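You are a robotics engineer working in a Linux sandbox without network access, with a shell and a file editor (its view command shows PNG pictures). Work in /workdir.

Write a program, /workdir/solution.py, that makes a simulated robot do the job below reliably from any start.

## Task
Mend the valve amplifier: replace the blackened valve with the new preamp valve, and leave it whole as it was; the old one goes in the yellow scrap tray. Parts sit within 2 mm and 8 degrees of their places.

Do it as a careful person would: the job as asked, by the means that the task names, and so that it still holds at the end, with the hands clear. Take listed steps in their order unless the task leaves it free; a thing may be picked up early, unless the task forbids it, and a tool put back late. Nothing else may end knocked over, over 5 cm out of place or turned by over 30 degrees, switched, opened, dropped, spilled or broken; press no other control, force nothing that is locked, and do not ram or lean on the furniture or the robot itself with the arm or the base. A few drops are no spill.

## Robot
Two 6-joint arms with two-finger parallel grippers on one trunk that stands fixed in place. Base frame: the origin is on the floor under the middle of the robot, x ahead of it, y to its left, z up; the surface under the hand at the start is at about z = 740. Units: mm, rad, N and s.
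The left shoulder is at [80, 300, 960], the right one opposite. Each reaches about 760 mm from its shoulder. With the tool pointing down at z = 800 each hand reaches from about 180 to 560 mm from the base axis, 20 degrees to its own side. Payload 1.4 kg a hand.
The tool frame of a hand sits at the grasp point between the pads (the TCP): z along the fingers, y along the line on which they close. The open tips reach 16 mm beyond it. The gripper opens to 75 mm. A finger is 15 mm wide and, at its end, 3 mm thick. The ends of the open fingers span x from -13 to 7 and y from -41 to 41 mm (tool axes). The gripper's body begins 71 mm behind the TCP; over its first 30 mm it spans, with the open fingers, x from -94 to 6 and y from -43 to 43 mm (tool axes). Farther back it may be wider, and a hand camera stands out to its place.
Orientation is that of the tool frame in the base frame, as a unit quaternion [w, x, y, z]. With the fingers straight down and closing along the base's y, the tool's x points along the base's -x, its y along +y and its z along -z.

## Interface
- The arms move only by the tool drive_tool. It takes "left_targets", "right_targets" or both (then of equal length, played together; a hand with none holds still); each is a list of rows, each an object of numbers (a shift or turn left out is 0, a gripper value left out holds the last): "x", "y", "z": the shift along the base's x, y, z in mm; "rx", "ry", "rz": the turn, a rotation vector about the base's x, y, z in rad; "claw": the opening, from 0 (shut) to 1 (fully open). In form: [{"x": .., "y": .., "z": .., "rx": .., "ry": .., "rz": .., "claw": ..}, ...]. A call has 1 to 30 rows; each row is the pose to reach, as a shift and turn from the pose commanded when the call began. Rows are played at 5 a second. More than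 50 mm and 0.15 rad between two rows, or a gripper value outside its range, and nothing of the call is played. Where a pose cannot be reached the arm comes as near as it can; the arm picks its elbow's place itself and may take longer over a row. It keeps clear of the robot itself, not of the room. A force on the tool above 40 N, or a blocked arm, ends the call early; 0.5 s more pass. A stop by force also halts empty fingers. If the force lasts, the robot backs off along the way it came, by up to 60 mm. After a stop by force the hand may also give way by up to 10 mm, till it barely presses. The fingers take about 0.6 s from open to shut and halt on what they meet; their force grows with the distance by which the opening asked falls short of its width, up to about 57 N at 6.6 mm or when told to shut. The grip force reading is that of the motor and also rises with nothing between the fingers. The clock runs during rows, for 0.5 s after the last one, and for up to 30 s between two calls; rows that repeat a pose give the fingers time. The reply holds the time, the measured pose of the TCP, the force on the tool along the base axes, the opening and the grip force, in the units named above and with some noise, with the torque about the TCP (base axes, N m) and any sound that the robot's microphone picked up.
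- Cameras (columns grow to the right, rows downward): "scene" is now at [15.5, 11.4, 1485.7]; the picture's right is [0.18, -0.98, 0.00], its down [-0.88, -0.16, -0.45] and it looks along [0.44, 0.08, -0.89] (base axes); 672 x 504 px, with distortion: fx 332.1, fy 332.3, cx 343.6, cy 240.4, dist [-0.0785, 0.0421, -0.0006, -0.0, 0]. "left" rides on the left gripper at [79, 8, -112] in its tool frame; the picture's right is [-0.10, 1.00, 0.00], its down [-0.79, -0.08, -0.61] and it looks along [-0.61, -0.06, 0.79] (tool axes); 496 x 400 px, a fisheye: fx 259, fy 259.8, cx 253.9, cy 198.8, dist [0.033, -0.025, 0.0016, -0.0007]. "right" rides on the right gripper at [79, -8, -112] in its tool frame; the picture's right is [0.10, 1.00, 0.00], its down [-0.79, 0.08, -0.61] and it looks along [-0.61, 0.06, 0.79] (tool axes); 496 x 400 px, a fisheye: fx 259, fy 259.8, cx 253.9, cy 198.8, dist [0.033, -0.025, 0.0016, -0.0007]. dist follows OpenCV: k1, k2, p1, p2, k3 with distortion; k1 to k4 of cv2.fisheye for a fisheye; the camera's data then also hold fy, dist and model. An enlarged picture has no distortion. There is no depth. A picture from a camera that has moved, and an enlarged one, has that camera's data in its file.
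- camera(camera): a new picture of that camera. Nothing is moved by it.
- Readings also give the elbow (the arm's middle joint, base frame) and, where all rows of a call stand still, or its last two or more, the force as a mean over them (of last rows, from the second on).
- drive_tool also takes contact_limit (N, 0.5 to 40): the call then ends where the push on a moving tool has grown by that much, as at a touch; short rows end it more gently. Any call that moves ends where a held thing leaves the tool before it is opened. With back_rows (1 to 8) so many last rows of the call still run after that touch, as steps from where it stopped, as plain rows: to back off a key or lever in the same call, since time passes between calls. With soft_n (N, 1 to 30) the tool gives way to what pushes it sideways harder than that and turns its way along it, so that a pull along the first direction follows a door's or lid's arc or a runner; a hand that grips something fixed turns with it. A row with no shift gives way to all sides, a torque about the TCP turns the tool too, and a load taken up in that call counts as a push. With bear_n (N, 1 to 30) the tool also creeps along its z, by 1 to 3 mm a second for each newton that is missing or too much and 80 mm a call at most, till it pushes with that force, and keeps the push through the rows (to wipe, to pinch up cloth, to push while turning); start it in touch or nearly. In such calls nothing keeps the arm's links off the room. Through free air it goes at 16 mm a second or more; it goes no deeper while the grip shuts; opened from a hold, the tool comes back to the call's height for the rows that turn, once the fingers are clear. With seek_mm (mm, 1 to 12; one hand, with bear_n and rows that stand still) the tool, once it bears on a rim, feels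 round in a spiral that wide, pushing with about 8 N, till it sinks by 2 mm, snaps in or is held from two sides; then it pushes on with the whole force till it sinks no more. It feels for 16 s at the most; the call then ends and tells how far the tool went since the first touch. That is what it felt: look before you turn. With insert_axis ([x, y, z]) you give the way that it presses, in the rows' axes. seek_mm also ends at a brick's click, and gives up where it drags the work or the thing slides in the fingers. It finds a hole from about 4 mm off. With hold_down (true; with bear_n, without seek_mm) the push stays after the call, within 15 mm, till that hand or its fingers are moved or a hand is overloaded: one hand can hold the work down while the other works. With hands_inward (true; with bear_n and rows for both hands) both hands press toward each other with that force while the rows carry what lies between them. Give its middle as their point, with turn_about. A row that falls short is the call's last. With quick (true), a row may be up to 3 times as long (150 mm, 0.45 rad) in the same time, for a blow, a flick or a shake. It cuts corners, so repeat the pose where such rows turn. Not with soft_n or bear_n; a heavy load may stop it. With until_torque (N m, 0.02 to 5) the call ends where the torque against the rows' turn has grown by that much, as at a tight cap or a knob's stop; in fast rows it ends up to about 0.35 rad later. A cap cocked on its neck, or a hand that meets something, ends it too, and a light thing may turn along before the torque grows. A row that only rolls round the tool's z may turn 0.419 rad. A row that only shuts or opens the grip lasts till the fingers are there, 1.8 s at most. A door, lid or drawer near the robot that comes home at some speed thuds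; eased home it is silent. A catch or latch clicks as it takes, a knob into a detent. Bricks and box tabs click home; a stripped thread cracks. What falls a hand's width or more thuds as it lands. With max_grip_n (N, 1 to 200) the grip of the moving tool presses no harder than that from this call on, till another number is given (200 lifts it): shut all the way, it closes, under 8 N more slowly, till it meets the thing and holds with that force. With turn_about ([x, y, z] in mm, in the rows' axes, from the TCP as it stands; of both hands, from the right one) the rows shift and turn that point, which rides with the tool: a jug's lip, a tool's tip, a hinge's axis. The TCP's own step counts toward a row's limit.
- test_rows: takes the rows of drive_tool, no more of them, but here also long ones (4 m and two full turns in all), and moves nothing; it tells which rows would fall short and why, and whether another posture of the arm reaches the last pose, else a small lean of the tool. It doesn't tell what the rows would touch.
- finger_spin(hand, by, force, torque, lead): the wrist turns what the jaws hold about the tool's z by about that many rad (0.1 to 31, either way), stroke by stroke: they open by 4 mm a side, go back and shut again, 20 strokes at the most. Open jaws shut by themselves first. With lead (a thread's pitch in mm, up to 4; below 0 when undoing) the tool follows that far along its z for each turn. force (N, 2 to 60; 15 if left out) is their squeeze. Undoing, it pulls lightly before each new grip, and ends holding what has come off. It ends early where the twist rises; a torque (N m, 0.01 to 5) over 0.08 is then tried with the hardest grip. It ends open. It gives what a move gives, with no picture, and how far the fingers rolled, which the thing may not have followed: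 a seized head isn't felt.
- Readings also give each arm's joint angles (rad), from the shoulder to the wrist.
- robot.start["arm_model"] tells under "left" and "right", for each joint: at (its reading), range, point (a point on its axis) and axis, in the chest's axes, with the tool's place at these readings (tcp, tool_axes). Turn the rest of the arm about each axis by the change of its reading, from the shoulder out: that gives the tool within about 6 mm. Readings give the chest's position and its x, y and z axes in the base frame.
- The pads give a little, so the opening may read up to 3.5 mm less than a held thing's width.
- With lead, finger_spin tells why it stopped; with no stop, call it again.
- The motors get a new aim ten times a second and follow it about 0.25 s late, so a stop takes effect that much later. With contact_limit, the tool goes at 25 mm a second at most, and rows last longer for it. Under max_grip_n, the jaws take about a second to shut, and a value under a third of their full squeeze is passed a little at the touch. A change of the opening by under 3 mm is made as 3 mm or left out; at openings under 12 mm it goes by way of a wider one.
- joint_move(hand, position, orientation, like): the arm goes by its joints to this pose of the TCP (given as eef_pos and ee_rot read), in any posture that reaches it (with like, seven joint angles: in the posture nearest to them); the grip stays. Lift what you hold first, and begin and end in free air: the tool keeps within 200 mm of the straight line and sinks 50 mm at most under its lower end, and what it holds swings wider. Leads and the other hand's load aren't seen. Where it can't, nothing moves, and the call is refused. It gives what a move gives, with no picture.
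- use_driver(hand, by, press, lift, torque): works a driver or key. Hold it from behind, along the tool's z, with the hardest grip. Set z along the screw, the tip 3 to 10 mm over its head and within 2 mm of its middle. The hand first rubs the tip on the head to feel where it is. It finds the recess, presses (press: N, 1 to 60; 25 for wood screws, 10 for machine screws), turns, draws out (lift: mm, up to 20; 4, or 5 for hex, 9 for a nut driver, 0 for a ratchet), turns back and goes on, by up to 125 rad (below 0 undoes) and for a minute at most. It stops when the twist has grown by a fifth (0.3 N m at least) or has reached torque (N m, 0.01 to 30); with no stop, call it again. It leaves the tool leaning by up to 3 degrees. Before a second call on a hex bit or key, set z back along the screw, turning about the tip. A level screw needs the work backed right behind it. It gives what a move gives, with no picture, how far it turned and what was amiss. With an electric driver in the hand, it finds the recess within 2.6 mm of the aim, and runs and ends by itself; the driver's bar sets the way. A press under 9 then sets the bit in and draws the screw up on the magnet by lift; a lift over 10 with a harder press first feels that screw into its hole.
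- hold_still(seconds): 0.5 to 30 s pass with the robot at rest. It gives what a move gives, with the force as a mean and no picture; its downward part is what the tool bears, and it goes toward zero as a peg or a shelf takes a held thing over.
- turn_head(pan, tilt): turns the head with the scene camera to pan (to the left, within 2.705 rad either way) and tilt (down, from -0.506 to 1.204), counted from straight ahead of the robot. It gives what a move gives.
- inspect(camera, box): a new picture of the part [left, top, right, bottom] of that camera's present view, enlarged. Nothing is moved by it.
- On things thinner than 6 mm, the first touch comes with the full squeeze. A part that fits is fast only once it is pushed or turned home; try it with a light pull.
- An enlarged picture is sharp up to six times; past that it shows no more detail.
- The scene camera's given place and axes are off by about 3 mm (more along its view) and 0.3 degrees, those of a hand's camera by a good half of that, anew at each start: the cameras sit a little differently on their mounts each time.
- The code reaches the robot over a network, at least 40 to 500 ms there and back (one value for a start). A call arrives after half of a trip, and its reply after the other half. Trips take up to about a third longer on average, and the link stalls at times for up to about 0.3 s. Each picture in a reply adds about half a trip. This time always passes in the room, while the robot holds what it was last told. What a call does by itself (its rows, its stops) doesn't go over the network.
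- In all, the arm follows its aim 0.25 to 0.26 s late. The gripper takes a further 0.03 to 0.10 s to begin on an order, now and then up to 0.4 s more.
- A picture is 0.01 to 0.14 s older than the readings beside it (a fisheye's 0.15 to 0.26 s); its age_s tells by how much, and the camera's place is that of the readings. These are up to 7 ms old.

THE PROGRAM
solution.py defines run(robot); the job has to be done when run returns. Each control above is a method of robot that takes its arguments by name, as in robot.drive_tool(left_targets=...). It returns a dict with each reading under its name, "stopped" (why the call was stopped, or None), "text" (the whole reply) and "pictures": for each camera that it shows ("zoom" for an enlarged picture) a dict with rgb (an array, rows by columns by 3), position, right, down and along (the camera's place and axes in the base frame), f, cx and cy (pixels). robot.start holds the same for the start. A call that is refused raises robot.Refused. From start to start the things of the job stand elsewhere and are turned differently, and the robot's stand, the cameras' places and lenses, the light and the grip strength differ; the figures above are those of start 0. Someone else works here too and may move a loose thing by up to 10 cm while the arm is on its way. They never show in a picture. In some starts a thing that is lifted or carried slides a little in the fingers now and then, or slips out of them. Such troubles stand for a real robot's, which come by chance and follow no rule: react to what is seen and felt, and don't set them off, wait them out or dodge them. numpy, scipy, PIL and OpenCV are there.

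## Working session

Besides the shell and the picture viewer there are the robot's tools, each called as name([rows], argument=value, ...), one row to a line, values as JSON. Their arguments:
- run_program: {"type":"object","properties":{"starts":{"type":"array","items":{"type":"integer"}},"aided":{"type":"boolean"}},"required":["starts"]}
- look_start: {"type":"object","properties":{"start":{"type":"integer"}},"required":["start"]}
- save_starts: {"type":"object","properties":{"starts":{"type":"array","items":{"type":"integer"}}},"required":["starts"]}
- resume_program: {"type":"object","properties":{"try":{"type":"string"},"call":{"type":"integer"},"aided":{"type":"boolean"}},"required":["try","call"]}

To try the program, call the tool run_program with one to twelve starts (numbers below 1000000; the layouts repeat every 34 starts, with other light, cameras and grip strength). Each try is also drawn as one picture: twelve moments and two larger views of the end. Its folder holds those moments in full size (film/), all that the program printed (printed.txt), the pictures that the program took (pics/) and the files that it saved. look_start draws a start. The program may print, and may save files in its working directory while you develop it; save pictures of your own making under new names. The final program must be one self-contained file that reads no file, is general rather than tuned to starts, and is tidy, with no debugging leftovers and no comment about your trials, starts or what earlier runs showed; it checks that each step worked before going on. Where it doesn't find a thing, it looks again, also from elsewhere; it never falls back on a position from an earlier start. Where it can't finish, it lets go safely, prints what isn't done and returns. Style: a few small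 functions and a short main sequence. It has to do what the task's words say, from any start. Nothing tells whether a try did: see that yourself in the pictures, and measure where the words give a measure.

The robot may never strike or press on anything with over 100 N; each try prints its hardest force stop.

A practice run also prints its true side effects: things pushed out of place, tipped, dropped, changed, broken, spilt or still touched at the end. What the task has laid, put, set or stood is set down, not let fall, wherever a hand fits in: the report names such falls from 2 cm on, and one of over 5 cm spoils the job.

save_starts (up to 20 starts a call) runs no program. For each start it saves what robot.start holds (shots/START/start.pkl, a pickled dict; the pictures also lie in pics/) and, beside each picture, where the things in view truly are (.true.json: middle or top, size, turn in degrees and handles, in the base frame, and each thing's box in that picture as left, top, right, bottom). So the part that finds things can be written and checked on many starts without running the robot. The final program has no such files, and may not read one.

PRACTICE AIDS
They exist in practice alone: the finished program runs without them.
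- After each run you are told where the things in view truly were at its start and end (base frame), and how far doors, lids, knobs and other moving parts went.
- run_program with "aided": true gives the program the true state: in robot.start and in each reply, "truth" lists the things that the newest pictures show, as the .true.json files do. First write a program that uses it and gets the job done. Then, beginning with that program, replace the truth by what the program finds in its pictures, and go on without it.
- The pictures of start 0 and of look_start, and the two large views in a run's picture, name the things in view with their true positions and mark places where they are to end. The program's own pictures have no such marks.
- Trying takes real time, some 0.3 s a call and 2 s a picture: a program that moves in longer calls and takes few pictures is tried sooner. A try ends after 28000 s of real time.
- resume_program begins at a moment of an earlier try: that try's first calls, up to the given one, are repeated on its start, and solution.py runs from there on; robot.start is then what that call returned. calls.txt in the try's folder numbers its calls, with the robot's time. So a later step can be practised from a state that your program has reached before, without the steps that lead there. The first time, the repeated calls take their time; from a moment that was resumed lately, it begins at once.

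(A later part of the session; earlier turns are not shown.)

View /workdir/runs/046_start188/film.png

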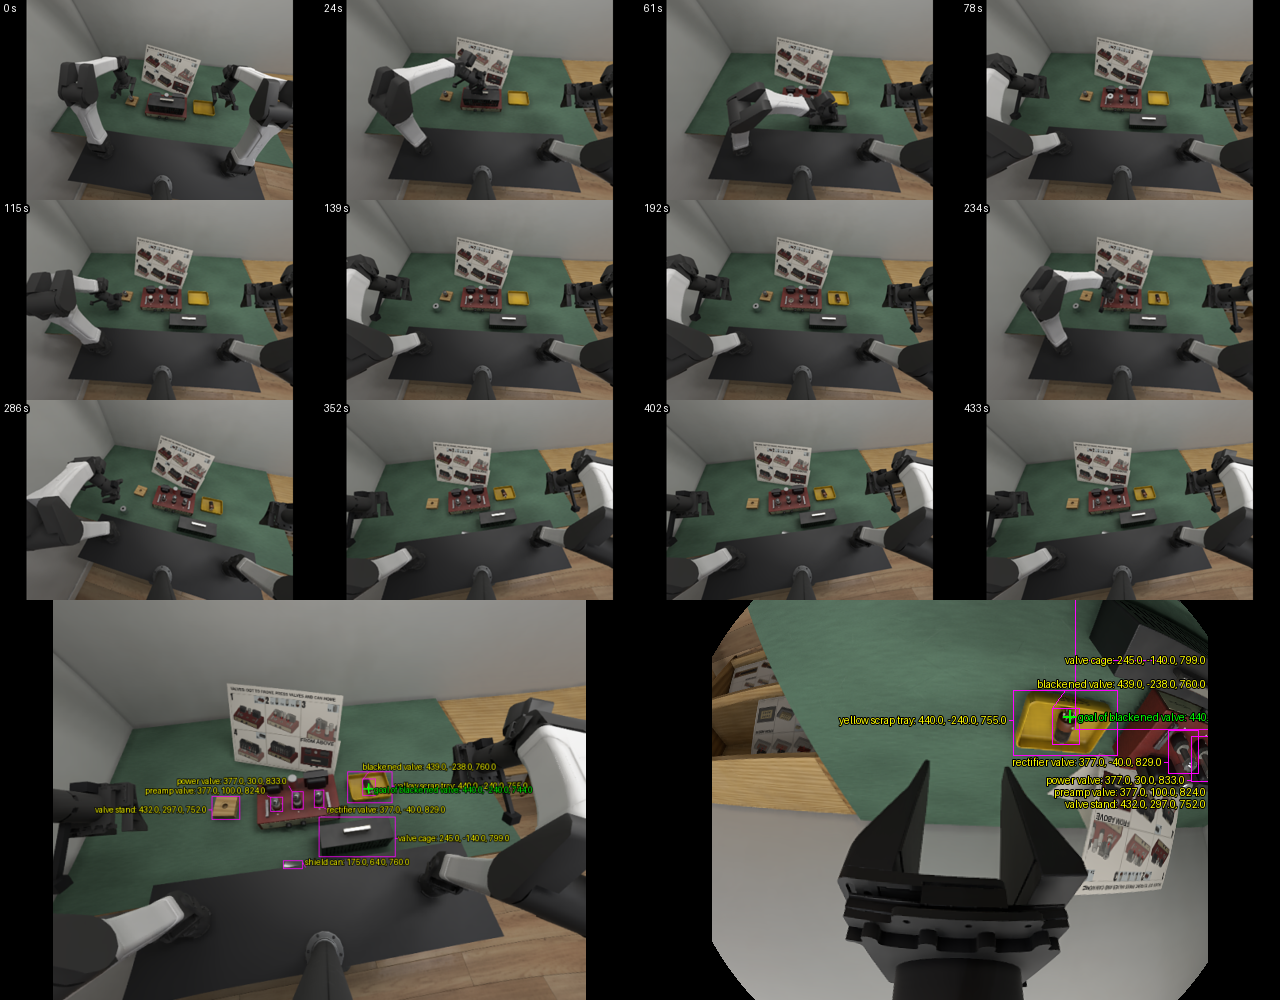

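```bash
cd /workdir && cat build.sh && wc -l dev/p*.py && cat dev/p5_job.py
```

```text
#!/bin/bash
cd /workdir/dev; cat p1_geom.py p2_vis.py p3_models.py p4_arm.py p5_job.py $@ > ../solution.py; python3 -m py_compile ../solution.py && rm -rf ../__pycache__
   65 dev/p1_geom.py
  245 dev/p2_vis.py
  120 dev/p3_models.py
  144 dev/p4_arm.py
  451 dev/p5_job.py
   12 dev/plot.py
   30 dev/py_drop.py
  111 dev/pz_debug.py
 1178 total


# ---------------------------------------------------------------- looking

class Bench:
    """What is known of the things on the table."""

    def __init__(self, robot):
        self.robot, self.places, self.fitted = robot, {}, {CAGE_PART, CAN_PART, OLD_VALVE}
        self.left, self.right = Arm(robot, "left", self.places), Arm(robot, "right", self.places)
        self.amp = self.wide = None
        self.last_views, self.setbacks = {}, 0

    def close_up(self, at, size):
        return enlarged(self.robot, "scene", self.wide, at, size)

    @property
    def table(self):
        """The amplifier's frame, let down to the table."""
        return self.amp @ shift(z=-DECK_HEIGHT)

    def around(self):
        """The solids that hide or back a part in a picture."""
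        return ROBOT_PLATE + placed(CHASSIS + DECK, self.amp)

    def amplifier(self):
        """The model of the amplifier with what is on it now."""
        if CAGE_PART in self.fitted:
            return CHASSIS + CAGE
        on_socket = [part.model for part in (CAN_PART, OLD_VALVE, NEW_VALVE) if part in self.fitted] + [COLLAR]
        return CHASSIS + DECK + placed(on_socket[0], SOCKET)

    def changes(self, part):
        """Middles of the patches of the table that look different since the part was last seen."""
        grid = apply(self.table, np.mgrid[-260:260:3, -450:500:3, 18:19][..., 0].transpose(1, 2, 0))
        then, now = (np.log(gaussian_filter(view.colours(view.project(grid)), (1, 1, 0)) + 12)
                     for view in (self.last_views[part], self.wide))
        changed = np.linalg.norm(now - then - 0.7 * (now - then).mean(-1, keepdims=True), axis=-1) > 0.1
        patches, count = label(cv2.morphologyEx(changed.astype(np.uint8), cv2.MORPH_OPEN, np.ones((4, 4))))
        largest = sorted((grid[patches == i + 1] for i in range(count)), key=len, reverse=True)
        return [patch.mean(0) for patch in largest[:5] if len(patch) > 50]


def sure(found, name, least=0.5):
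    if found.share < least:
        raise Trouble(f"the {name} is not to be seen where it was looked for")
    return found.pose


def survey(bench):
    """Clear the view and find the amplifier; after a setback the head looks from another side."""
    bench.left.park()
    bench.right.park()
    bench.robot.turn_head(pan=(0.05, 0.25, -0.15)[bench.setbacks % 3], tilt=1.04)
    bench.wide = View(bench.robot.camera(camera="scene")["pictures"]["scene"])
    for model in (CHASSIS + CAGE, CHASSIS + DECK)[::1 if CAGE_PART in bench.fitted else -1]:
        if bench.amp is None or bench.setbacks:
            rough = find(bench.wide, model, shift(430, 30, 802), 200, range(-30, 31, 6)).pose
        else:
            rough = bench.amp
        found = fit(bench.close_up(apply(rough, (20, 0, 20)), 380), model, rough, (3, 3, 2, 0, 0, 1))
        if found.share > 0.55:
            break
    bench.amp = sure(found, "amplifier")


def find_on_table(bench, name, model, y, turns):
    """Pose of a thing beside the amplifier, or failing that anywhere about it."""
    found = find(bench.wide, model, bench.table @ shift(55, y), 190, turns)
    return sure(found if found.share >= 0.5 else find(bench.wide, model, bench.table, 500, turns), name)


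def find_tray(bench):
    return find_on_table(bench, "scrap tray", TRAY, -270, range(-90, 90, 10))


def find_stand(bench):
    """The stand is square: of its sides the one most to the front is taken, after a setback the next one."""
    stand = find_on_table(bench, "valve stand", STAND, 260, range(-45, 45, 10))
    sides = sorted((stand @ spin(Z, turn) for turn in range(0, 360, 90)), key=lambda T: -T[0, 0])
    return sides[bench.setbacks % 2]


def look_for(bench, part, spot, seats, around):
    """The best fit of the part near this spot: in one of its seats, or standing or lying on the table or the deck."""
    reach, spacing = (150, 4) if part is CAGE_PART else (45, 2)
    x, y, _ = apply(inv(bench.amp), spot)
    view = bench.close_up(apply(bench.amp, (x, y, -20)), 320 + 2 * reach)
    for seat in seats:
        if np.linalg.norm((seat[:3, 3] - spot)[:2]) < reach:
            found = fit(view, part.model, seat, (2, 2, 2, 1, 1, 5), around, spacing=spacing)
            if found.share > 0.55 and np.linalg.norm(gap(seat, found.pose)[:3]) < 5:
                return found
    levels = [-DECK_HEIGHT, 0] if -130 < x < 160 and abs(y) < 190 else [-DECK_HEIGHT]
    return best(find(view, model, bench.amp @ shift(x, y, level), reach, turns, spread, around, spacing, rest)
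                for level in levels for model, rest, turns, spread in part.rests)


def locate(bench, part):
    """Pose of a part: in its place, near where it was last, or else where the table has changed."""
    seats, around = [bench.amp @ part.home], bench.around()
    if part in bench.fitted:
        return seats[0]
    if part is OLD_VALVE:
        around += placed(TRAY_INSIDE, find_tray(bench))
    if part is NEW_VALVE:
        stand = find_stand(bench)
        seats, around = [stand @ IN_STAND, *seats], around + placed(STAND, stand @ shift(z=-2))
    if part not in bench.places:
        return seats[0]
    found = look_for(bench, part, apply(bench.places[part], (0, 0, part.height / 2)), seats, around)
    if found.share < 0.55:
        found = best([found, *(look_for(bench, part, spot, seats, around) for spot in bench.changes(part))])
    bench.places[part] = sure(found, part.name, 0.4)
    return bench.places[part]


def fallen(T):
    return T[2, 2] < 0.9


def see(bench, arm, name, model, T, least=0.55):
    """Pose of a thing before the hand, which is expected at T. Without a model it is fast on the amplifier."""
    view = arm.look()
    anchored = arm.anchor(view, bench.amplifier(), bench.amp)
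    if model:
        spread = np.hypot(arm.doubt, (4, 4, 0, 0, 0, 3)) * (1 + bench.setbacks / 3)
        found = best(fit(view, model, T, spread, bench.around() + arm.hand() + backdrop, arm.tool[:3, 3], 3)
                     for backdrop in ([], OFF_THE_MAT))
        return sure(found, name, least)
    if not anchored:
        raise Trouble(f"the {arm.side} hand's camera does not make out the amplifier")
    return T


def dot_turn(view, T):
    """The turn from where the valve's white dot is supposed to be to where it is seen."""
    turns = np.arange(-180, 180, 2)
    out = -np.stack([np.cos(turns * DEG), np.sin(turns * DEG), 0 * turns], -1)
    points = apply(T, 15.7 * out + 10.5 * Z)
    facing = (unit(view.eye - points) * (out @ T[:3, :3].T)).sum(1) > 0.25
    white = gaussian_filter1d(view.colours(view.project(points)) @ (-0.5, 0, 1) * facing, 3)
    if white.max() < 4:
        raise Trouble("the new valve's dot is not on this side")
    return spin(Z, turns[white.argmax()])


def see_load(bench, arm):
    """Measure anew how the held part sits in the fingers, where it may have slid down or tipped."""
    part = arm.part
    if part is CAGE_PART:
        view, spacing = bench.close_up(apply(arm.load, (0, 0, 40)), 360), 4
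    else:
        view, spacing = arm.look(), 1.5
        arm.anchor(view, bench.amplifier(), bench.amp)
        if part is NEW_VALVE:
            view = arm.look(apply(arm.load, (0, 0, 22)), 110)
    around, tool = bench.around() + arm.hand(), arm.tool
    found = fit(view, part.model, arm.load, (3, 3, 3, 2.5, 2.5, 3), around, tool[:3, 3], spacing)
    slid = best(fit(view, part.model, shift(z=-drop) @ tool @ spin(Y, tip) @ inv(part.grip), (6, 6, 6, 4, 4, 3),
                    around, tool[:3, 3], spacing) for drop in (0, 12, 24) for tip in (-20, -10, 0, 10, 20))
    if slid.share * slid.count > 1.25 * found.share * found.count:
        found = slid
    if found.share > 0.35:
        arm.held = inv(tool) @ found.pose
    return found.share > 0.35


# ---------------------------------------------------------------- handling

def model_at(bench, part, T):
    """What a hand's camera is to look for: none for a part that is fast, the new valve together with its stand."""
    if part in bench.fitted:
        return None
    if part is NEW_VALVE:
        stand = inv(T) @ find_stand(bench)
        if np.linalg.norm(stand[:3, 3]) < 30:
            return VALVE + placed(STAND, stand)
    return part.rest_like(T).model


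def fetch(bench, arm, part, T, hold):
    """Grip the part at pose T with the tool at `hold` on it, looking as the hand comes nearer, and lift it."""
    model, heights = model_at(bench, part, T), np.array([60, 25]) + 7 * (bench.setbacks % 3)
    if part in bench.fitted and part in VANTAGE:
        arm.travel(T @ VANTAGE[part], part.opening)
        see(bench, arm, part.name, model, T)
        heights[0] -= 14
    arm.travel(shift(z=heights[0]) @ T @ hold, part.opening + 10 * (part not in bench.fitted))
    for above in heights:
        arm.settle(shift(z=above) @ T @ hold, 5)
        T = see(bench, arm, part.name, model, T, 0.25 if fallen(T) else 0.55)
        if part is NEW_VALVE and not fallen(T):
            turn = dot_turn(arm.wide, T)
            T, model = T @ turn, placed(model, inv(turn))
        arm.settle(shift(z=above) @ T @ hold, 3)
    if fallen(T):
        lower(arm, T @ hold, beyond=-1.5)
        ease_off(arm)
    else:
        arm.settle(T @ hold, 1.5)
    arm.set_opening(0, max_grip_n=part.squeeze)
    if abs(arm.width - part.width) > 4:
        arm.set_opening(part.opening)
        raise Trouble(f"the fingers did not close on the {part.name}")
    arm.part, arm.held, start = part, inv(arm.tool) @ T, arm.tool
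    bench.fitted.discard(part)
    for z in (8, 16, 30):
        arm.move(shift(z=z) @ start, 4)


def carry(bench, arm, goal, stages):
    """Take the held part up, across and down to these heights over its goal, minding how it sits in the fingers."""
    arm.rise()
    see_load(bench, arm)
    arm.travel(arm.raised(goal @ inv(arm.held)))
    for above in stages:
        see_load(bench, arm)
        arm.settle(shift(z=above) @ goal @ inv(arm.held), 2.5)


def lower(arm, goal, beyond=12):
    """Let the hand down to the goal and beyond it in short steps, until it bears; gives the height that is left."""
    free = 12
    for _ in range(40):
        before = arm.tool[2, 3]
        step = 0.4 * gap(arm.tool, goal)
        step[2] = -3
        arm.drive(step, 2)
        if arm.push > free + 5 or arm.tool[2, 3] < goal[2, 3] - beyond:
            break
        if before - arm.tool[2, 3] > 2.2:
            free = min(12, arm.push + 1)
    return arm.tool[2, 3] - goal[2, 3]


def ease_off(arm):
    if arm.push > 6:
        arm.drive(np.r_[0, 0, arm.push / 2.5, 0, 0, 0], 3)


def press(arm):
    """Push the held part down until it is heard to snap home."""
    for _ in range(12):
        if arm.snapped or arm.push > 34:
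            break
        arm.drive(np.r_[0, 0, -2.5, 0, 0, 0], 2, rest=2)
    return arm.snapped


def seat(bench, arm, above):
    """Bring the held part down into its place; where it catches, lift it a little, look and aim anew."""
    goal = bench.amp @ arm.part.home
    for tries in range(10):
        aim = goal @ spin(Z, 137 * tries) @ shift(0.25 * tries) @ spin(Z, -137 * tries + 0.5 * tries * (-1) ** tries)
        if not see_load(bench, arm):
            raise Trouble(f"the {arm.part.name} is not to be made out in the hand")
        arm.settle(shift(z=above) @ aim @ inv(arm.held), 1.3)
        arm.snapped = False
        left = lower(arm, aim @ inv(arm.held))
        if left < 4 and arm.part is CAGE_PART:
            return let_go(arm)
        if left < 4 and press(arm):
            bench.fitted.add(arm.part)
            return let_go(arm)
        above = max(left, 0) + 8
        arm.settle(shift(z=above) @ aim @ inv(arm.held), 3, 4)
    raise Trouble(f"the {arm.part.name} does not go home")


def let_go(arm):
    ease_off(arm)
    opening, arm.part, arm.dropped = arm.part.opening, None, False
    arm.set_opening(opening)
    arm.move(shift(z=60) @ arm.tool, 10)


def set_down(bench, arm, spot):
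    """Let the held part down on the table. Where it bears early, look whether it has slid in the fingers."""
    arm.settle(shift(z=24) @ spot @ inv(arm.held), 4)
    if lower(arm, spot @ inv(arm.held)) > 16:
        see_load(bench, arm)
        if arm.load[2, 3] > spot[2, 3] + 14:
            raise Trouble(f"the {arm.part.name} bears on something above the table")
    let_go(arm)


# ---------------------------------------------------------------- a part that has fallen over

def righting_spot(bench):
    """A free spot, turned so that the left hand can stand up a part that lies there."""
    spot = shift(290, bench.table[1, 3] + 290, bench.table[2, 3])
    return spot @ spin(Z, heading_of(bench.left.outward(spot)) + 65)


def lay_ready(bench, arm):
    """Lay the held part at the righting spot with the hand above it."""
    spot = righting_spot(bench) @ arm.part.on_its_side @ spin(Z, -heading_of(inv(arm.held)[:, 2]))
    arm.travel(arm.raised(shift(*spot[:3, 3]) @ grip(0, heading_of(arm.outward(spot)), 0)))
    arm.travel(shift(z=60) @ spot @ inv(arm.held))
    set_down(bench, arm, spot)


def stand_up(bench, arm):
    arm.travel(shift(z=60) @ righting_spot(bench) @ inv(arm.held))
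    set_down(bench, arm, righting_spot(bench))


def tip_up(bench, arm, T):
    """Stand the cage up with the shut fingers. One that leans is pushed back by its top; of one that lies, the upper
    wall is pressed near the open foot and drawn over the edge on the table."""
    rest = CAGE_PART.rest_like(T)
    leans = rest.model is CAGE
    spot = (0, -75, 92) if leans else (-35.5, 20, (4, 7, 11)[bench.setbacks % 3])

    def fingertips(above):
        return shift(*apply(T, spot)) @ spin(Z, heading_of(-T[:3, 2])) @ grip(above, 0, -5)

    arm.travel(fingertips(90), opening=0)
    for above in (90, 45):
        arm.settle(fingertips(above), 4)
        T = see(bench, arm, "cage", rest.model, T, 0.4)
    arm.settle(fingertips(30), 2)
    if leans:
        arm.move(fingertips(26) @ shift(-45), 5)
    elif abs(lower(arm, fingertips(20))) < 8:
        for ahead, up, rows in ((0, (arm.push - 26) / 1.8, 2), (45, -3, 6), (55, -28, 3)):
            arm.drive(np.r_[-ahead * T[:2, 2], up, 0, 0, 0], rows)
    survey(bench)
    if fallen(locate(bench, CAGE_PART)):
        raise Trouble("the fallen cage has not come up")


def choose_move(bench, arm, part, T, deliver):
    """How to hold the part and what to do with it. A fallen one is first laid at the righting spot, then stood up."""
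    if not fallen(T):
        wrist = heading_of(arm.outward(T)) - heading_of(T[:3, 0])
        return spin(Z, max(0, wrist - arm.MOST_ROLL)) @ part.grip, deliver
    if T[2, 2] < -0.7:
        sideways = shift(*T[:3, 3]) @ spin(Z, heading_of(arm.outward(T)) + 90) @ shift(x=6) @ grip(-30, 0, -42)
        return inv(T) @ sideways, lay_ready
    from_above, slanted = (shift(x=-6) @ grip(part.height / 2 + 7, 0, lean) for lean in (90, 55))
    if T[:3, 2] @ arm.outward(T) < 0:
        from_above = from_above @ spin(Z, 180)
    if part is OLD_VALVE:
        return from_above, deliver
    miss = gap(T, righting_spot(bench) @ part.on_its_side)
    if np.linalg.norm(miss[:3]) > 60 or np.linalg.norm(miss[3:]) > 20 * DEG:
        return from_above, lay_ready
    return slanted, stand_up


# ---------------------------------------------------------------- the job

def put_aside(bench, arm):
    spot = bench.table @ arm.part.aside
    carry(bench, arm, spot, (70, 24))
    set_down(bench, arm, spot)


def is_aside(bench, part, T):
    return apart(T, bench.table @ part.aside) < 25


def scrap(bench, arm):
    """Touch the valve down in the tray, then draw it along in a loose grip till it lies."""
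    if bench.setbacks:
        survey(bench)
    tray = find_tray(bench)
    arm.rise()
    arm.move(shift(*tray[:3, 3]) @ grip(210, 10, 25))
    arm.move(shift(*tray[:3, 3]) @ grip(120, 10, 15))
    middle = shift(*see(bench, arm, "scrap tray", TRAY, tray, 0.45)[:3, 3]) @ spin(Z, 10)
    arm.settle(middle @ grip(62, 0, 15), 4)
    arm.set_opening(0, max_grip_n=8)
    for x, z in ((0, 52), (8, 44), (15, 35), (19, 27)):
        arm.move(middle @ shift(x) @ grip(z, 0, 15), 4)
    let_go(arm)


def is_in_tray(bench, part, T):
    return (np.abs(apply(inv(find_tray(bench)) @ T, (0, 0, part.height / 2))) < (45, 65, 40)).all()


def put_in_place(bench, arm):
    *stages, last = {NEW_VALVE: (24, 20), CAN_PART: (68, 66), CAGE_PART: (92, 40, 20)}[arm.part]
    carry(bench, arm, bench.amp @ arm.part.home, stages)
    seat(bench, arm, last)


def is_in_place(bench, part, T):
    return part in bench.fitted or part is CAGE_PART and apart(T, bench.amp) < 4


JOB = [("take the cage off", CAGE_PART, put_aside, is_aside),
       ("take the shield can off", CAN_PART, put_aside, is_aside),
       ("put the blackened valve in the scrap tray", OLD_VALVE, scrap, is_in_tray),
       ("press the new valve into its socket", NEW_VALVE, put_in_place, is_in_place),
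       ("press the shield can back on", CAN_PART, put_in_place, is_in_place),
       ("put the cage back on", CAGE_PART, put_in_place, is_in_place)]


def complete(bench, part, deliver, is_done):
    """Look, fetch and deliver until the part is seen where it was set down to stay."""
    arm, move, bench.setbacks = bench.right if part is OLD_VALVE else bench.left, deliver, 0
    for _ in range(12):
        try:
            if not arm.part:
                survey(bench)
                T, bench.last_views[part] = locate(bench, part), bench.wide
                if not arm.dropped and is_done(bench, part, T):
                    return True
                if part is CAGE_PART and fallen(T):
                    tip_up(bench, bench.right, T)
                    continue
                hold, move = choose_move(bench, arm, part, T, deliver)
                fetch(bench, arm, part, T, hold)
            move(bench, arm)
        except (Trouble, bench.robot.Refused) as trouble:
            print(f"Setback: {trouble}.")
            bench.setbacks += 1
            if bench.setbacks > 5:
                break
    return False


def stand_down(bench):
    """Set down what is still held and clear the hands."""
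    for arm in (bench.left, bench.right):
        try:
            if arm.part:
                rest = arm.part.rest_like(arm.load).pose
                if fallen(arm.load):
                    rest = spin(Z, heading_of(inv(arm.part.aside) @ arm.load[:, 1]) - 90) @ rest
                down = bench.table @ arm.part.aside @ rest @ inv(arm.held)
                arm.travel(shift(z=45) @ down)
                lower(arm, down)
                let_go(arm)
            arm.park()
        except (Trouble, bench.robot.Refused) as trouble:
            print(f"Could not clear the {arm.side} hand: {trouble}.")


def run(robot):
    bench = Bench(robot)
    for number, (_, part, deliver, is_done) in enumerate(JOB):
        if not complete(bench, part, deliver, is_done):
            stand_down(bench)
            print("Not done: " + "; ".join(step[0] for step in JOB[number:]) + ".")
            return
    print("The amplifier is mended.")
```

```bash
cd /workdir && cat dev/p1_geom.py dev/p2_vis.py dev/p3_models.py
```

```text
"""Mend the valve amplifier.

The cage and the shield can are set aside, the blackened valve is laid in the scrap tray, the new valve is pressed
home with its dot to the front, and the can and the cage go back on.

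Things are found by fitting the outlines of simple solid models to the pictures. The head camera finds them on the
table; the hand cameras correct the arms' readings against the amplifier and show how a part sits in the fingers.
"""
from collections import namedtuple
from dataclasses import dataclass

import cv2
import numpy as np
from scipy.ndimage import gaussian_filter, gaussian_filter1d, label, map_coordinates, maximum_filter1d
from scipy.spatial.transform import Rotation

X, Y, Z = np.eye(3)
DEG = np.pi / 180


# ---------------------------------------------------------------- poses (4 x 4, mm)

def unit(v):
    return v / (np.linalg.norm(v, axis=-1, keepdims=True) + 1e-12)


def pose(position=(0, 0, 0), turn=(0, 0, 0)):
    T = np.eye(4)
    T[:3, :3] = Rotation.from_rotvec(turn).as_matrix()
    T[:3, 3] = position
    return T


def shift(x=0, y=0, z=0):
    return pose((x, y, z))


def spin(axis, degrees):
    return pose(turn=axis * degrees * DEG)


def apply(T, points):
    return np.asarray(points, float) @ T[:3, :3].T + T[:3, 3]


def gap(A, B):
    """Shift and rotation vector that lead from pose A to pose B."""
    return np.r_[B[:3, 3] - A[:3, 3], Rotation.from_matrix(B[:3, :3] @ A[:3, :3].T).as_rotvec()]


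def moved(T, step, pivot=None):
    pivot = T[:3, 3] if pivot is None else pivot
    return pose(pivot + step[:3], step[3:]) @ pose(-pivot) @ T


def apart(A, B):
    """How far two poses differ, in mm and degrees together."""
    return np.linalg.norm(gap(A, B) / [1, 1, 1, DEG, DEG, DEG])


def heading_of(vector):
    return np.arctan2(vector[1], vector[0]) / DEG


inv = np.linalg.inv


# ---------------------------------------------------------------- pictures and model fitting

class View:
    """A picture, colour-balanced on the green mat, with its camera model."""

    def __init__(self, picture, gain=None):
        rgb = picture["rgb"].astype(np.float32)
        if gain is None:
            r, g, b = rgb.reshape(-1, 3).T
            mat = (g > 1.08 * r) & (g > b) & (g > 45)
            gain = COLOUR["mat"] / np.median(rgb.reshape(-1, 3)[mat], axis=0) if mat.sum() > 500 else np.ones(3)
        self.gain, self.rgb = gain, (rgb * gain).astype(np.float32)
        self.size = np.array(rgb.shape[1::-1])
        self.eye = np.array(picture["position"], float)
        self.axes = Rotation.from_matrix(np.transpose([picture[k] for k in ("right", "down", "along")])).as_matrix()
        self.f = np.array([picture["f"], picture.get("fy", picture["f"])])
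        self.centre = np.array([picture["cx"], picture["cy"]])
        self.dist = np.array(picture.get("dist", np.zeros(5)), float)
        self.fisheye = picture.get("model") == "fisheye"

    def shift_by(self, T):
        self.eye, self.axes = apply(T, self.eye), T[:3, :3] @ self.axes

    def project(self, points):
        x, y, z = np.moveaxis((np.asarray(points, float) - self.eye) @ self.axes, -1, 0)
        k = self.dist
        if self.fisheye:
            r = np.hypot(x, y) + 1e-9
            angle = np.arctan2(r, z)
            scale = angle * np.polyval([*k[::-1], 1], angle ** 2) / r
            return np.stack([x * scale, y * scale], -1) * self.f + self.centre
        x, y = x / np.maximum(z, 1), y / np.maximum(z, 1)
        r = x * x + y * y
        scale = np.polyval([k[4], k[1], k[0], 1], r) + 2 * k[2] * y + 2 * k[3] * x
        return np.stack([x * scale + k[3] * r, y * scale + k[2] * r], -1) * self.f + self.centre

    def inside(self, pixels, margin=3):
        return ((pixels > margin) & (pixels < self.size - 1 - margin)).all(-1)

    def colours(self, pixels):
        return np.stack([map_coordinates(self.rgb[..., c], [pixels[..., 1], pixels[..., 0]], order=1, mode="nearest")
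                         for c in range(3)], -1)


class Solid(namedtuple("Solid", "frame half colour circular rounding traced")):
    """A box or cylinder of a model. One that is not traced only hides or backs the others."""

    def distance(self, eye, rays, shrink):
        """How far along each ray the solid begins (inf for a miss)."""
        eye, rays = apply(inv(self.frame), eye), rays @ self.frame[:3, :3]
        half = np.maximum(self.half - shrink, 0.01)
        with np.errstate(all="ignore"):
            a, b = (-half - eye) / rays, (half - eye) / rays
            near, far = np.minimum(a, b).max(-1), np.maximum(a, b).min(-1)
            if self.circular:
                flat = (rays[:, :2] ** 2).sum(-1)
                mid = -rays[:, :2] @ eye[:2] / flat
                chord = np.sqrt(mid ** 2 - (eye[:2] @ eye[:2] - half[0] ** 2) / flat)
                near, far = np.maximum(near, mid - chord), np.minimum(far, mid + chord)
            return np.where((near <= far) & (near > 0), near, np.inf)

    def outline(self, eye, spacing):
        """Points of the outline as seen from the eye, with the directions along it and out of it."""
        half, turn = np.maximum(self.half - self.rounding, 0.01), self.frame[:3, :3]

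        def line(middle, axis, reach):
            count = int(2 * reach / spacing)
            return middle + np.outer((np.arange(count) - (count - 1) / 2) * spacing, axis), np.tile(axis, (count, 1))

        if self.circular:
            angles = np.linspace(0, 2 * np.pi, max(16, int(2 * np.pi * self.half[0] / spacing)), endpoint=False)
            radial = np.stack([np.cos(angles), np.sin(angles), 0 * angles], -1)
            lines = [(half[0] * radial + end * half[2] * Z, np.cross(Z, radial)) for end in (-1, 1)]
            toward = apply(inv(self.frame), eye) * (1, 1, 0)
            angle = np.arccos(half[0] / max(half[0], np.linalg.norm(toward)))
            lines += [line(apply(pose(turn=side * angle * Z), unit(toward) * half[0]), Z, half[2]) for side in (-1, 1)]
        else:
            lines = [line((a * u + b * v) * half, w, w @ half - 1)
                     for u, v, w in ((X, Y, Z), (Y, Z, X), (Z, X, Y)) for a in (-1, 1) for b in (-1, 1)]
        spokes, along = (np.vstack(part) @ turn.T for part in zip(*lines))
        points = spokes + self.frame[:3, 3]
        out = unit(np.cross(along, points - eye))
        out *= np.sign((out * spokes).sum(-1))[:, None]
        keep = np.isinf(self.distance(eye, unit(points + 0.005 * out - eye), self.rounding))
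        return (points + self.rounding * out)[keep], along[keep], out[keep]


def box(xs, ys, zs, colour, rounding=0.0, traced=True, circular=False):
    spans = np.array([xs, ys, zs], float)
    return Solid(pose(spans.mean(1)), np.ptp(spans, axis=1) / 2, COLOUR[colour], circular, rounding, traced)


def cylinder(x, y, radius, zs, colour, **options):
    return box((x - radius, x + radius), (y - radius, y + radius), zs, colour, circular=True, **options)


def placed(model, T, **changes):
    return [solid._replace(frame=T @ solid.frame, **changes) for solid in model]


Edges = namedtuple("Edges", "points pixels normals inner outer")
Fit = namedtuple("Fit", "pose share count")


def visible_edges(view, model, T, around, spacing):
    """The model's outline points that lie in view, with the colours expected on their two sides."""
    eye, model = apply(inv(T), view.eye), model + placed(around, inv(T), traced=False)
    traced = [i for i, solid in enumerate(model) if solid.traced]
    outlines = [model[i].outline(eye, spacing) for i in traced]
    owner = np.repeat(traced, [len(o[0]) for o in outlines])
    points, along, out = (np.vstack(part) for part in zip(*outlines))
    depth = np.linalg.norm(points - eye, axis=1)
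    margin = out * depth[:, None] * 1.5 / view.f[0]
    inside, outside = (np.array([solid.distance(eye, unit(points + side * margin - eye), 0.3 * solid.rounding)
                                 for solid in model]) for side in (-1, 1))
    inside[owner, np.arange(len(owner))] = outside[owner, np.arange(len(owner))] = np.inf
    palette = np.array([solid.colour for solid in model])
    inner = palette[owner]
    outer = np.where(np.isinf(outside.min(0))[:, None], COLOUR["mat"], palette[outside.argmin(0)])
    points, along, out = apply(T, points), along @ T[:3, :3].T, out @ T[:3, :3].T
    pixels = view.project(points)
    normals = unit(view.project(points + 0.1 * along) - pixels)[:, ::-1] * (1, -1)
    normals *= np.sign(((view.project(points + 0.1 * out) - pixels) * normals).sum(1))[:, None]
    outer = np.where(np.isnan(outer), view.colours(pixels + 10 * normals), outer)
    keep = np.minimum(inside.min(0), outside.min(0)) > depth * (1 - 5 / view.f[0])
    keep &= (np.abs(inner - outer).max(1) > 12) & view.inside(pixels) & ((points - view.eye) @ view.axes[:, 2] > 10)
    return Edges(*(part[keep] for part in (points, pixels, normals, inner, outer)))


def edge_strength(view, edges, offsets, span):
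    """How much the picture looks like each edge's colour step, at these offsets along its normal (1 = fully)."""
    inner, outer = edges.inner, edges.outer
    shading = 0.1 * (inner[:, :, None] * inner[:, None] + outer[:, :, None] * outer[:, None]) + 150 * np.eye(3)
    channel = np.linalg.solve(shading, (outer - inner)[..., None])[..., 0]
    channel /= (channel * (outer - inner)).sum(1, keepdims=True)
    pixels = edges.pixels[:, None] + edges.normals[:, None] * offsets[:, None]
    tangent = edges.normals[:, None, ::-1] * (1, -1)
    rgb = np.mean([view.colours(pixels + k * tangent) for k in (-1, 0, 1)], 0)
    per_pixel = 1 / (offsets[1] - offsets[0])
    slope = gaussian_filter1d((rgb * channel[:, None]).sum(-1), per_pixel, order=1) * per_pixel
    expected = (inner + outer).mean(1, keepdims=True) / 2
    light = (gaussian_filter1d(rgb.mean(-1), span * per_pixel) + 20) / (expected + 20)
    return 4 * slope / np.maximum(light, 0.3) * view.inside(pixels, 1)


def search(strength, slopes, tries=1200):
    """The step (in units of the spread) that lays most of the outline on edges; slopes are pixels per unit."""
    random, reach = np.random.default_rng(0), strength.shape[1] // 2
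    mean, root = np.zeros(slopes.shape[1]), np.eye(slopes.shape[1])
    for _ in range(9):
        blur = max(0.6, 0.2 * np.median(np.linalg.norm(slopes @ root, axis=1)))
        score = gaussian_filter1d(maximum_filter1d(np.clip(strength - 0.1, 0, 0.5), 2 * int(blur) + 1), blur)
        steps = mean + random.standard_normal((tries, len(mean))) @ root.T
        columns = np.clip(np.rint(steps @ slopes.T + reach).astype(int), 0, 2 * reach)
        total = score[np.arange(len(score)), columns].mean(1) - 0.002 * (steps ** 2).sum(1)
        leaders = steps[np.argsort(-total)[:tries // 20]]
        mean = leaders.mean(0)
        root = np.linalg.cholesky(np.atleast_2d(np.cov(leaders.T)) + 0.1 * root @ root.T)
    return mean


def nearest_edges(view, edges, reach):
    """Offset in pixels of the edge next to each outline point, and a weight for it."""
    offsets = np.arange(-reach - 3, reach + 3.1, 0.5)
    strength = edge_strength(view, edges, offsets, 20)
    peak = (strength * np.exp(-0.5 * (offsets / reach) ** 2))[:, 3:-3].argmax(1) + 3
    rows = np.arange(len(peak))
    for _ in range(2):
        peak += np.argmax([strength[rows, peak + k] for k in (-1, 0, 1)], 0) - 1
    a, b, c = (strength[rows, peak + k] for k in (-1, 0, 1))
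    found = offsets[peak] + 0.25 * (c - a) / np.maximum(2 * b - a - c, 1e-6)
    return found, np.clip((b - 0.12) / 0.3, 0, 1) * (b >= np.maximum(a, c))


def fit(view, model, guess, spread, around=(), pivot=None, spacing=4.0):
    """Pose of the model in the picture, among the solids around it.

    Spread: how far the guess may be off, in mm and degrees about the pivot. The share of the outline that
    lies on edges is given for the direction in which it is least.
    """
    pivot = guess[:3, 3] if pivot is None else pivot
    basis = np.diag(spread) * [1, 1, 1, DEG, DEG, DEG]
    basis = basis[basis.any(1)]
    step = np.zeros(len(basis))
    for reach in (0, 5, 3, 2):
        T = moved(guess, step @ basis, pivot)
        edges = visible_edges(view, model, T, around, spacing)
        if len(edges.points) < 12:
            return Fit(guess, 0.0, 0)
        nudges = [moved(guess, (step + 0.01 * e) @ basis, pivot) @ inv(T) for e in np.eye(len(basis))]
        slopes = np.transpose([((view.project(apply(N, edges.points)) - edges.pixels) * edges.normals).sum(1) / 0.01
                               for N in nudges])
        if not reach:
            wide = int(np.clip(2.5 * np.percentile(np.linalg.norm(slopes, axis=1), 80), 8, 120))
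            step = search(edge_strength(view, edges, np.arange(-wide, wide + 1.0), 3), slopes)
            continue
        found, trust = nearest_edges(view, edges, reach)
        change = np.zeros(len(basis))
        for scale in np.geomspace(reach, 0.2 * reach + 0.3, 6):
            weight = trust / (1 + ((found - slopes @ change) / scale) ** 2) ** 2
            weighted = slopes.T * weight
            change = np.linalg.solve(weighted @ slopes + np.eye(len(basis)), weighted @ found - step)
        step = step + change
    tolerance = max(1.2, 0.4 * view.f[0] / np.linalg.norm(T[:3, 3] - view.eye))
    agrees = (trust > 0.2) & (np.abs(found - slopes @ change) < tolerance)
    held, whole = (normals.T @ normals for normals in (edges.normals[agrees], edges.normals))
    share = np.linalg.eigvals(np.linalg.solve(whole + np.eye(2), held)).real.min()
    return Fit(moved(guess, step @ basis, pivot), share, agrees.sum())


def likeness(view, colour):
    """Picture of how nearly each pixel has this colour, whatever the shade."""
    def features(rgb):
        r, g, b = np.moveaxis(np.log(rgb + 12), -1, 0)
        return np.stack([(r - g) / 0.13, (g - b) / 0.15, (r + g + b) / 1.6], -1)

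    def odds(rgb):
        return 1 / (1 + ((seen - features(rgb)) ** 2).sum(-1)) ** 2

    seen = features(cv2.GaussianBlur(view.rgb, (0, 0), 0.7))
    return odds(colour) / np.nansum([odds(c) for c in COLOUR.values()], 0)


def best(fits):
    return max(fits, key=lambda found: found.share * found.count, default=Fit(None, 0.0, 0))


def find(view, model, middle, reach, turns, spread=(5, 5, 2, 0, 0, 5), around=(), spacing=4.0, rest=np.eye(4)):
    """The best fit of the model, resting that way within reach (mm) of the middle, at any of these turns."""
    grid = np.mgrid[-reach:reach + 1:5, -reach:reach + 1:5, 0:1].reshape(3, -1).T
    maps = {colour: likeness(view, np.array(colour))
            for colour in {tuple(solid.colour) for solid in model} | {tuple(COLOUR["mat"])}}
    fits = []
    for turn in turns:
        T = middle @ spin(Z, turn) @ rest
        score = np.zeros(len(grid))
        for point, _, normal, inner, outer in zip(*visible_edges(view, model, T, (), 2 * spacing)):
            at, width = view.project(point + grid), max(1.5, 3 * view.f[0] / np.linalg.norm(point - view.eye))
            score += np.sqrt(np.prod([map_coordinates(maps[tuple(colour)], (at + side * normal).T[::-1], order=0)
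                                      for colour, side in ((inner, -width), (outer, width))], 0))
        step = grid[score.argmax()]
        fits.append(fit(view, model, pose(step) @ T, spread, around, middle[:3, 3] + step, spacing))
    return best(fits)


# ---------------------------------------------------------------- the things of the job
# Each model has its origin in the middle of its foot, x away from its front, z up. The amplifier's origin is on
# its deck under the middle valve; a valve's is under its base, where the pins begin.

COLOUR = {name: np.array(rgb, float) for name, rgb in dict(
    mat=(78, 100, 82), red=(112, 58, 56), cream=(105, 102, 80), black=(42, 42, 42), grey=(66, 64, 64),
    steel=(135, 133, 130), white=(185, 185, 180), wood=(165, 128, 82), yellow=(185, 148, 45), brown=(62, 34, 18),
    rust=(110, 65, 46), glass=(80, 74, 72), smoke=(52, 47, 43), soot=(30, 25, 22), mica=(110, 108, 102),
    tin=(88, 100, 88), unknown=(np.nan,) * 3).items()}

CHASSIS = [box((-49.5, 110), (-140, 140), (-56, 0), "red", rounding=2.5),
           box((-51.5, -49.5), (-129.5, 129.5), (-45.2, -6), "cream"),
           *(box((-64, -50), (y - 10, y + 10), (-40, -20), "black", traced=False) for y in (-10, 40)),
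           box((66.5, 89.5), (46, 110), (0, 46), "grey"), box((57, 99), (55, 103), (0, 42), "grey", traced=False),
           box((66.5, 89.5), (-114, -30), (0, 58), "grey"), box((57, 99), (-106, -38), (0, 54), "grey", traced=False),
           cylinder(78, 8, 16, (0, 48), "red", traced=False), cylinder(78, 8, 16, (49.9, 50), "white")]
DECK = [*(cylinder(-25.3, y, 2.5, (0.2, 0.3), "white") for y in (-70, 0, 70)),
        *(box((-33, 33), (y - 6, y + 6), (0, 11), "steel", traced=False) for y in (-104, 104)),
        *(cylinder(0, y, radius, (0, top), "glass", traced=False)
          for y, radius, top in ((-70, 16, 68), (0, 16, 76), (70, 18, 8.8)))]
COLLAR = [cylinder(0, 0, 18.1, (8.9, 9), "white")]
CAGE = [box((-35.5, 35.5), (-111.8, 111.8), (0, 78), "black"),
        box((-35.5, 35.5), (-111.8, 111.8), (78, 91.9), "black", traced=False),
        box((-35.5, 35.5), (-111.8, 111.8), (91.9, 92), "grey"),
        box((-7, 7), (-42, 42), (108, 118), "steel", rounding=2.5)]
LYING_CAGE = [box((-35.4, 35.5), (-111.8, 111.8), (0, 92), "black"),
              box((-35.5, -35.4), (-111.8, 111.8), (0, 92), "grey"), CAGE[3]]
CAN = [cylinder(0, 0, 21.15, (-0.7, 63.7), "tin"), cylinder(0, 0, 19.1, (65.5, 65.6), "white"),
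       cylinder(0, 0, 6.6, (65.6, 65.65), "black")]
LYING_CAN = [cylinder(0, 0, 21.15, (-0.7, 63.7), "steel"), cylinder(0, 0, 19.1, (63.7, 65.6), "steel"),
             cylinder(0, 0, 20, (-0.8, -0.75), "grey"), CAN[2]]
UPTURNED_CAN = [CAN[0], cylinder(0, 0, 21.15, (-0.8, -0.75), "white"), cylinder(0, 0, 19.5, (-0.9, -0.85), "mica")]
VALVE = [cylinder(0, 0, 15.7, (0, 19.5), "brown"), cylinder(0, 0, 14, (19.5, 19.6), "smoke", traced=False),
         *placed([cylinder(0, 0, 2.55, (15.7, 15.8), "white")], shift(z=10.5) @ spin(Y, -90)),
         *(cylinder(0, 0, 13, (z - 0.1, z), "mica") for z in (25.9, 42.9)),
         box((-6, 6), (-8, 8), (25.9, 42.7), "smoke", traced=False),
         cylinder(0, 0, 13.5, (49, 55), "black", traced=False)]
SOOTY_VALVE = [cylinder(0, 0, 15.7, (0, 20), "brown"), cylinder(0, 0, 13.7, (20, 51), "soot"),
               cylinder(0, 0, 13.5, (50, 55.5), "white", rounding=2.7)]
LYING_VALVE = [cylinder(0, 0, 15.7, (0, 19.5), "rust"), cylinder(0, 0, 13.8, (19.5, 51), "smoke", rounding=2)]
LYING_SOOTY_VALVE = [cylinder(0, 0, 15.3, (0, 19.5), "rust"), cylinder(0, 0, 13.4, (20, 51), "soot"), SOOTY_VALVE[2]]
STAND = [box((-40, 40), (-40, 40), (0, 24), "wood", rounding=3)]
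TRAY = [box((-55, 55), (-75, 75), (0, 30), "yellow", rounding=8)]
TRAY_INSIDE = [box((-55, 55), (-75, 75), (0, 3), "yellow"),
               *(box((x - 1, x + 1), (-75, 75), (0, 30), "yellow") for x in (-54, 54)),
               *(box((-55, 55), (y - 1, y + 1), (0, 30), "yellow") for y in (-74, 74))]
ROBOT_PLATE = [box((-200, 158), (-410, 410), (880, 893), "grey")]
OFF_THE_MAT = [box((-900, 230), (-2000, 2000), (720, 725), "unknown")]    # its colour is taken from the picture
SOCKET = shift(y=70)
IN_STAND = shift(z=22)
DECK_HEIGHT = 62


def gripper(width):
    """The hand in its own frame, as far as it hides things from a camera."""
    fingers = [box((x, 7), (side * width / 2, side * (width / 2 + thick)), zs, "black") for side in (-1, 1)
               for x, thick, zs in ((-13, 4, (-5, 16)), (-30, 8, (-35, -5)), (-70, 12, (-71, -35)))]
    return [*fingers, box((-94, 8), (-50, 50), (-140, -69), "black")]


def grip(height, heading, lean):
    """Tool pose that takes an upright thing at this height, the fingers leaning toward the heading."""
    return shift(z=height) @ spin(Z, heading) @ spin(Y, 180 - lean)


# A way in which a part may rest: how it then looks, its pose over the table, its likely turns, the spread of a fit.
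Rest = namedtuple("Rest", "model pose turns spread", defaults=[(5, 5, 2, 0, 0, 10)])


def on_side(model, height, turns=range(0, 360, 30), spread=(5, 5, 3, 2.5, 2.5, 10)):
    """Lying across the origin with the top toward x."""
    return Rest(model, shift(z=model[0].half[0]) @ spin(Y, 90) @ shift(z=-height / 2), turns, spread)


CAGE_RESTS = [Rest(CAGE, shift(), range(-60, 61, 10), (5, 5, 5, 4, 4, 5)),
              on_side(LYING_CAGE, 118, range(120, 241, 10), (5, 5, 0, 0, 0, 5)),
              Rest(CAGE, spin(Y, 40) @ shift(-35.5), (170, 180, 190), (5, 5, 0, 0, 4, 5))]
CAN_RESTS = [Rest(CAN, shift(), [-75]), on_side(LYING_CAN, 65), Rest(UPTURNED_CAN, shift(z=65) @ spin(Y, 180), [0])]
OLD_RESTS = [Rest(SOOTY_VALVE, shift(z=13), range(-30, 31, 15)), on_side(LYING_SOOTY_VALVE, 56)]
NEW_RESTS = [Rest(VALVE, shift(z=13), range(-30, 31, 15)), on_side(LYING_VALVE, 56)]


@dataclass(eq=False)
class Part:
    name: str
    rests: list             # upright, on its side, and any others
    home: np.ndarray        # its place on the amplifier
    aside: np.ndarray       # its place on the table, should it have to wait
    height: float
    grip: np.ndarray        # the tool's pose on it
    width: float            # between the shut fingers
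    opening: float
    squeeze: float
    clearance: float        # how high its foot is carried

    @property
    def model(self):
        return self.rests[0].model

    @property
    def on_its_side(self):
        return self.rests[1].pose

    def rest_like(self, T):
        return min(self.rests, key=lambda rest: abs(rest.pose[2, 2] - T[2, 2]))


CAGE_PART = Part("cage", CAGE_RESTS, shift(), shift(-135, -170), height=118,
                 grip=grip(114, -90, 45), width=14, opening=50, squeeze=200, clearance=904)
CAN_PART = Part("shield can", CAN_RESTS, SOCKET, shift(-55, 305) @ spin(Z, -75), height=65,
                grip=grip(36, 0, 22), width=41, opening=58, squeeze=30, clearance=882)
OLD_VALVE = Part("blackened valve", OLD_RESTS, SOCKET, shift(-100, -380), height=56,
                 grip=grip(45, 18, 55), width=28, opening=44, squeeze=30, clearance=915)
NEW_VALVE = Part("new valve", NEW_RESTS, SOCKET, shift(-110, 180), height=56,
                 grip=grip(40, -10, 22), width=28, opening=56, squeeze=35, clearance=852)

# From the grip on these parts a hand's camera sees little of the amplifier, so it first looks from here.
VANTAGE = {CAGE_PART: shift(y=120, z=90) @ CAGE_PART.grip, OLD_VALVE: shift(-20, -90) @ grip(140, 18, 35)}
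```

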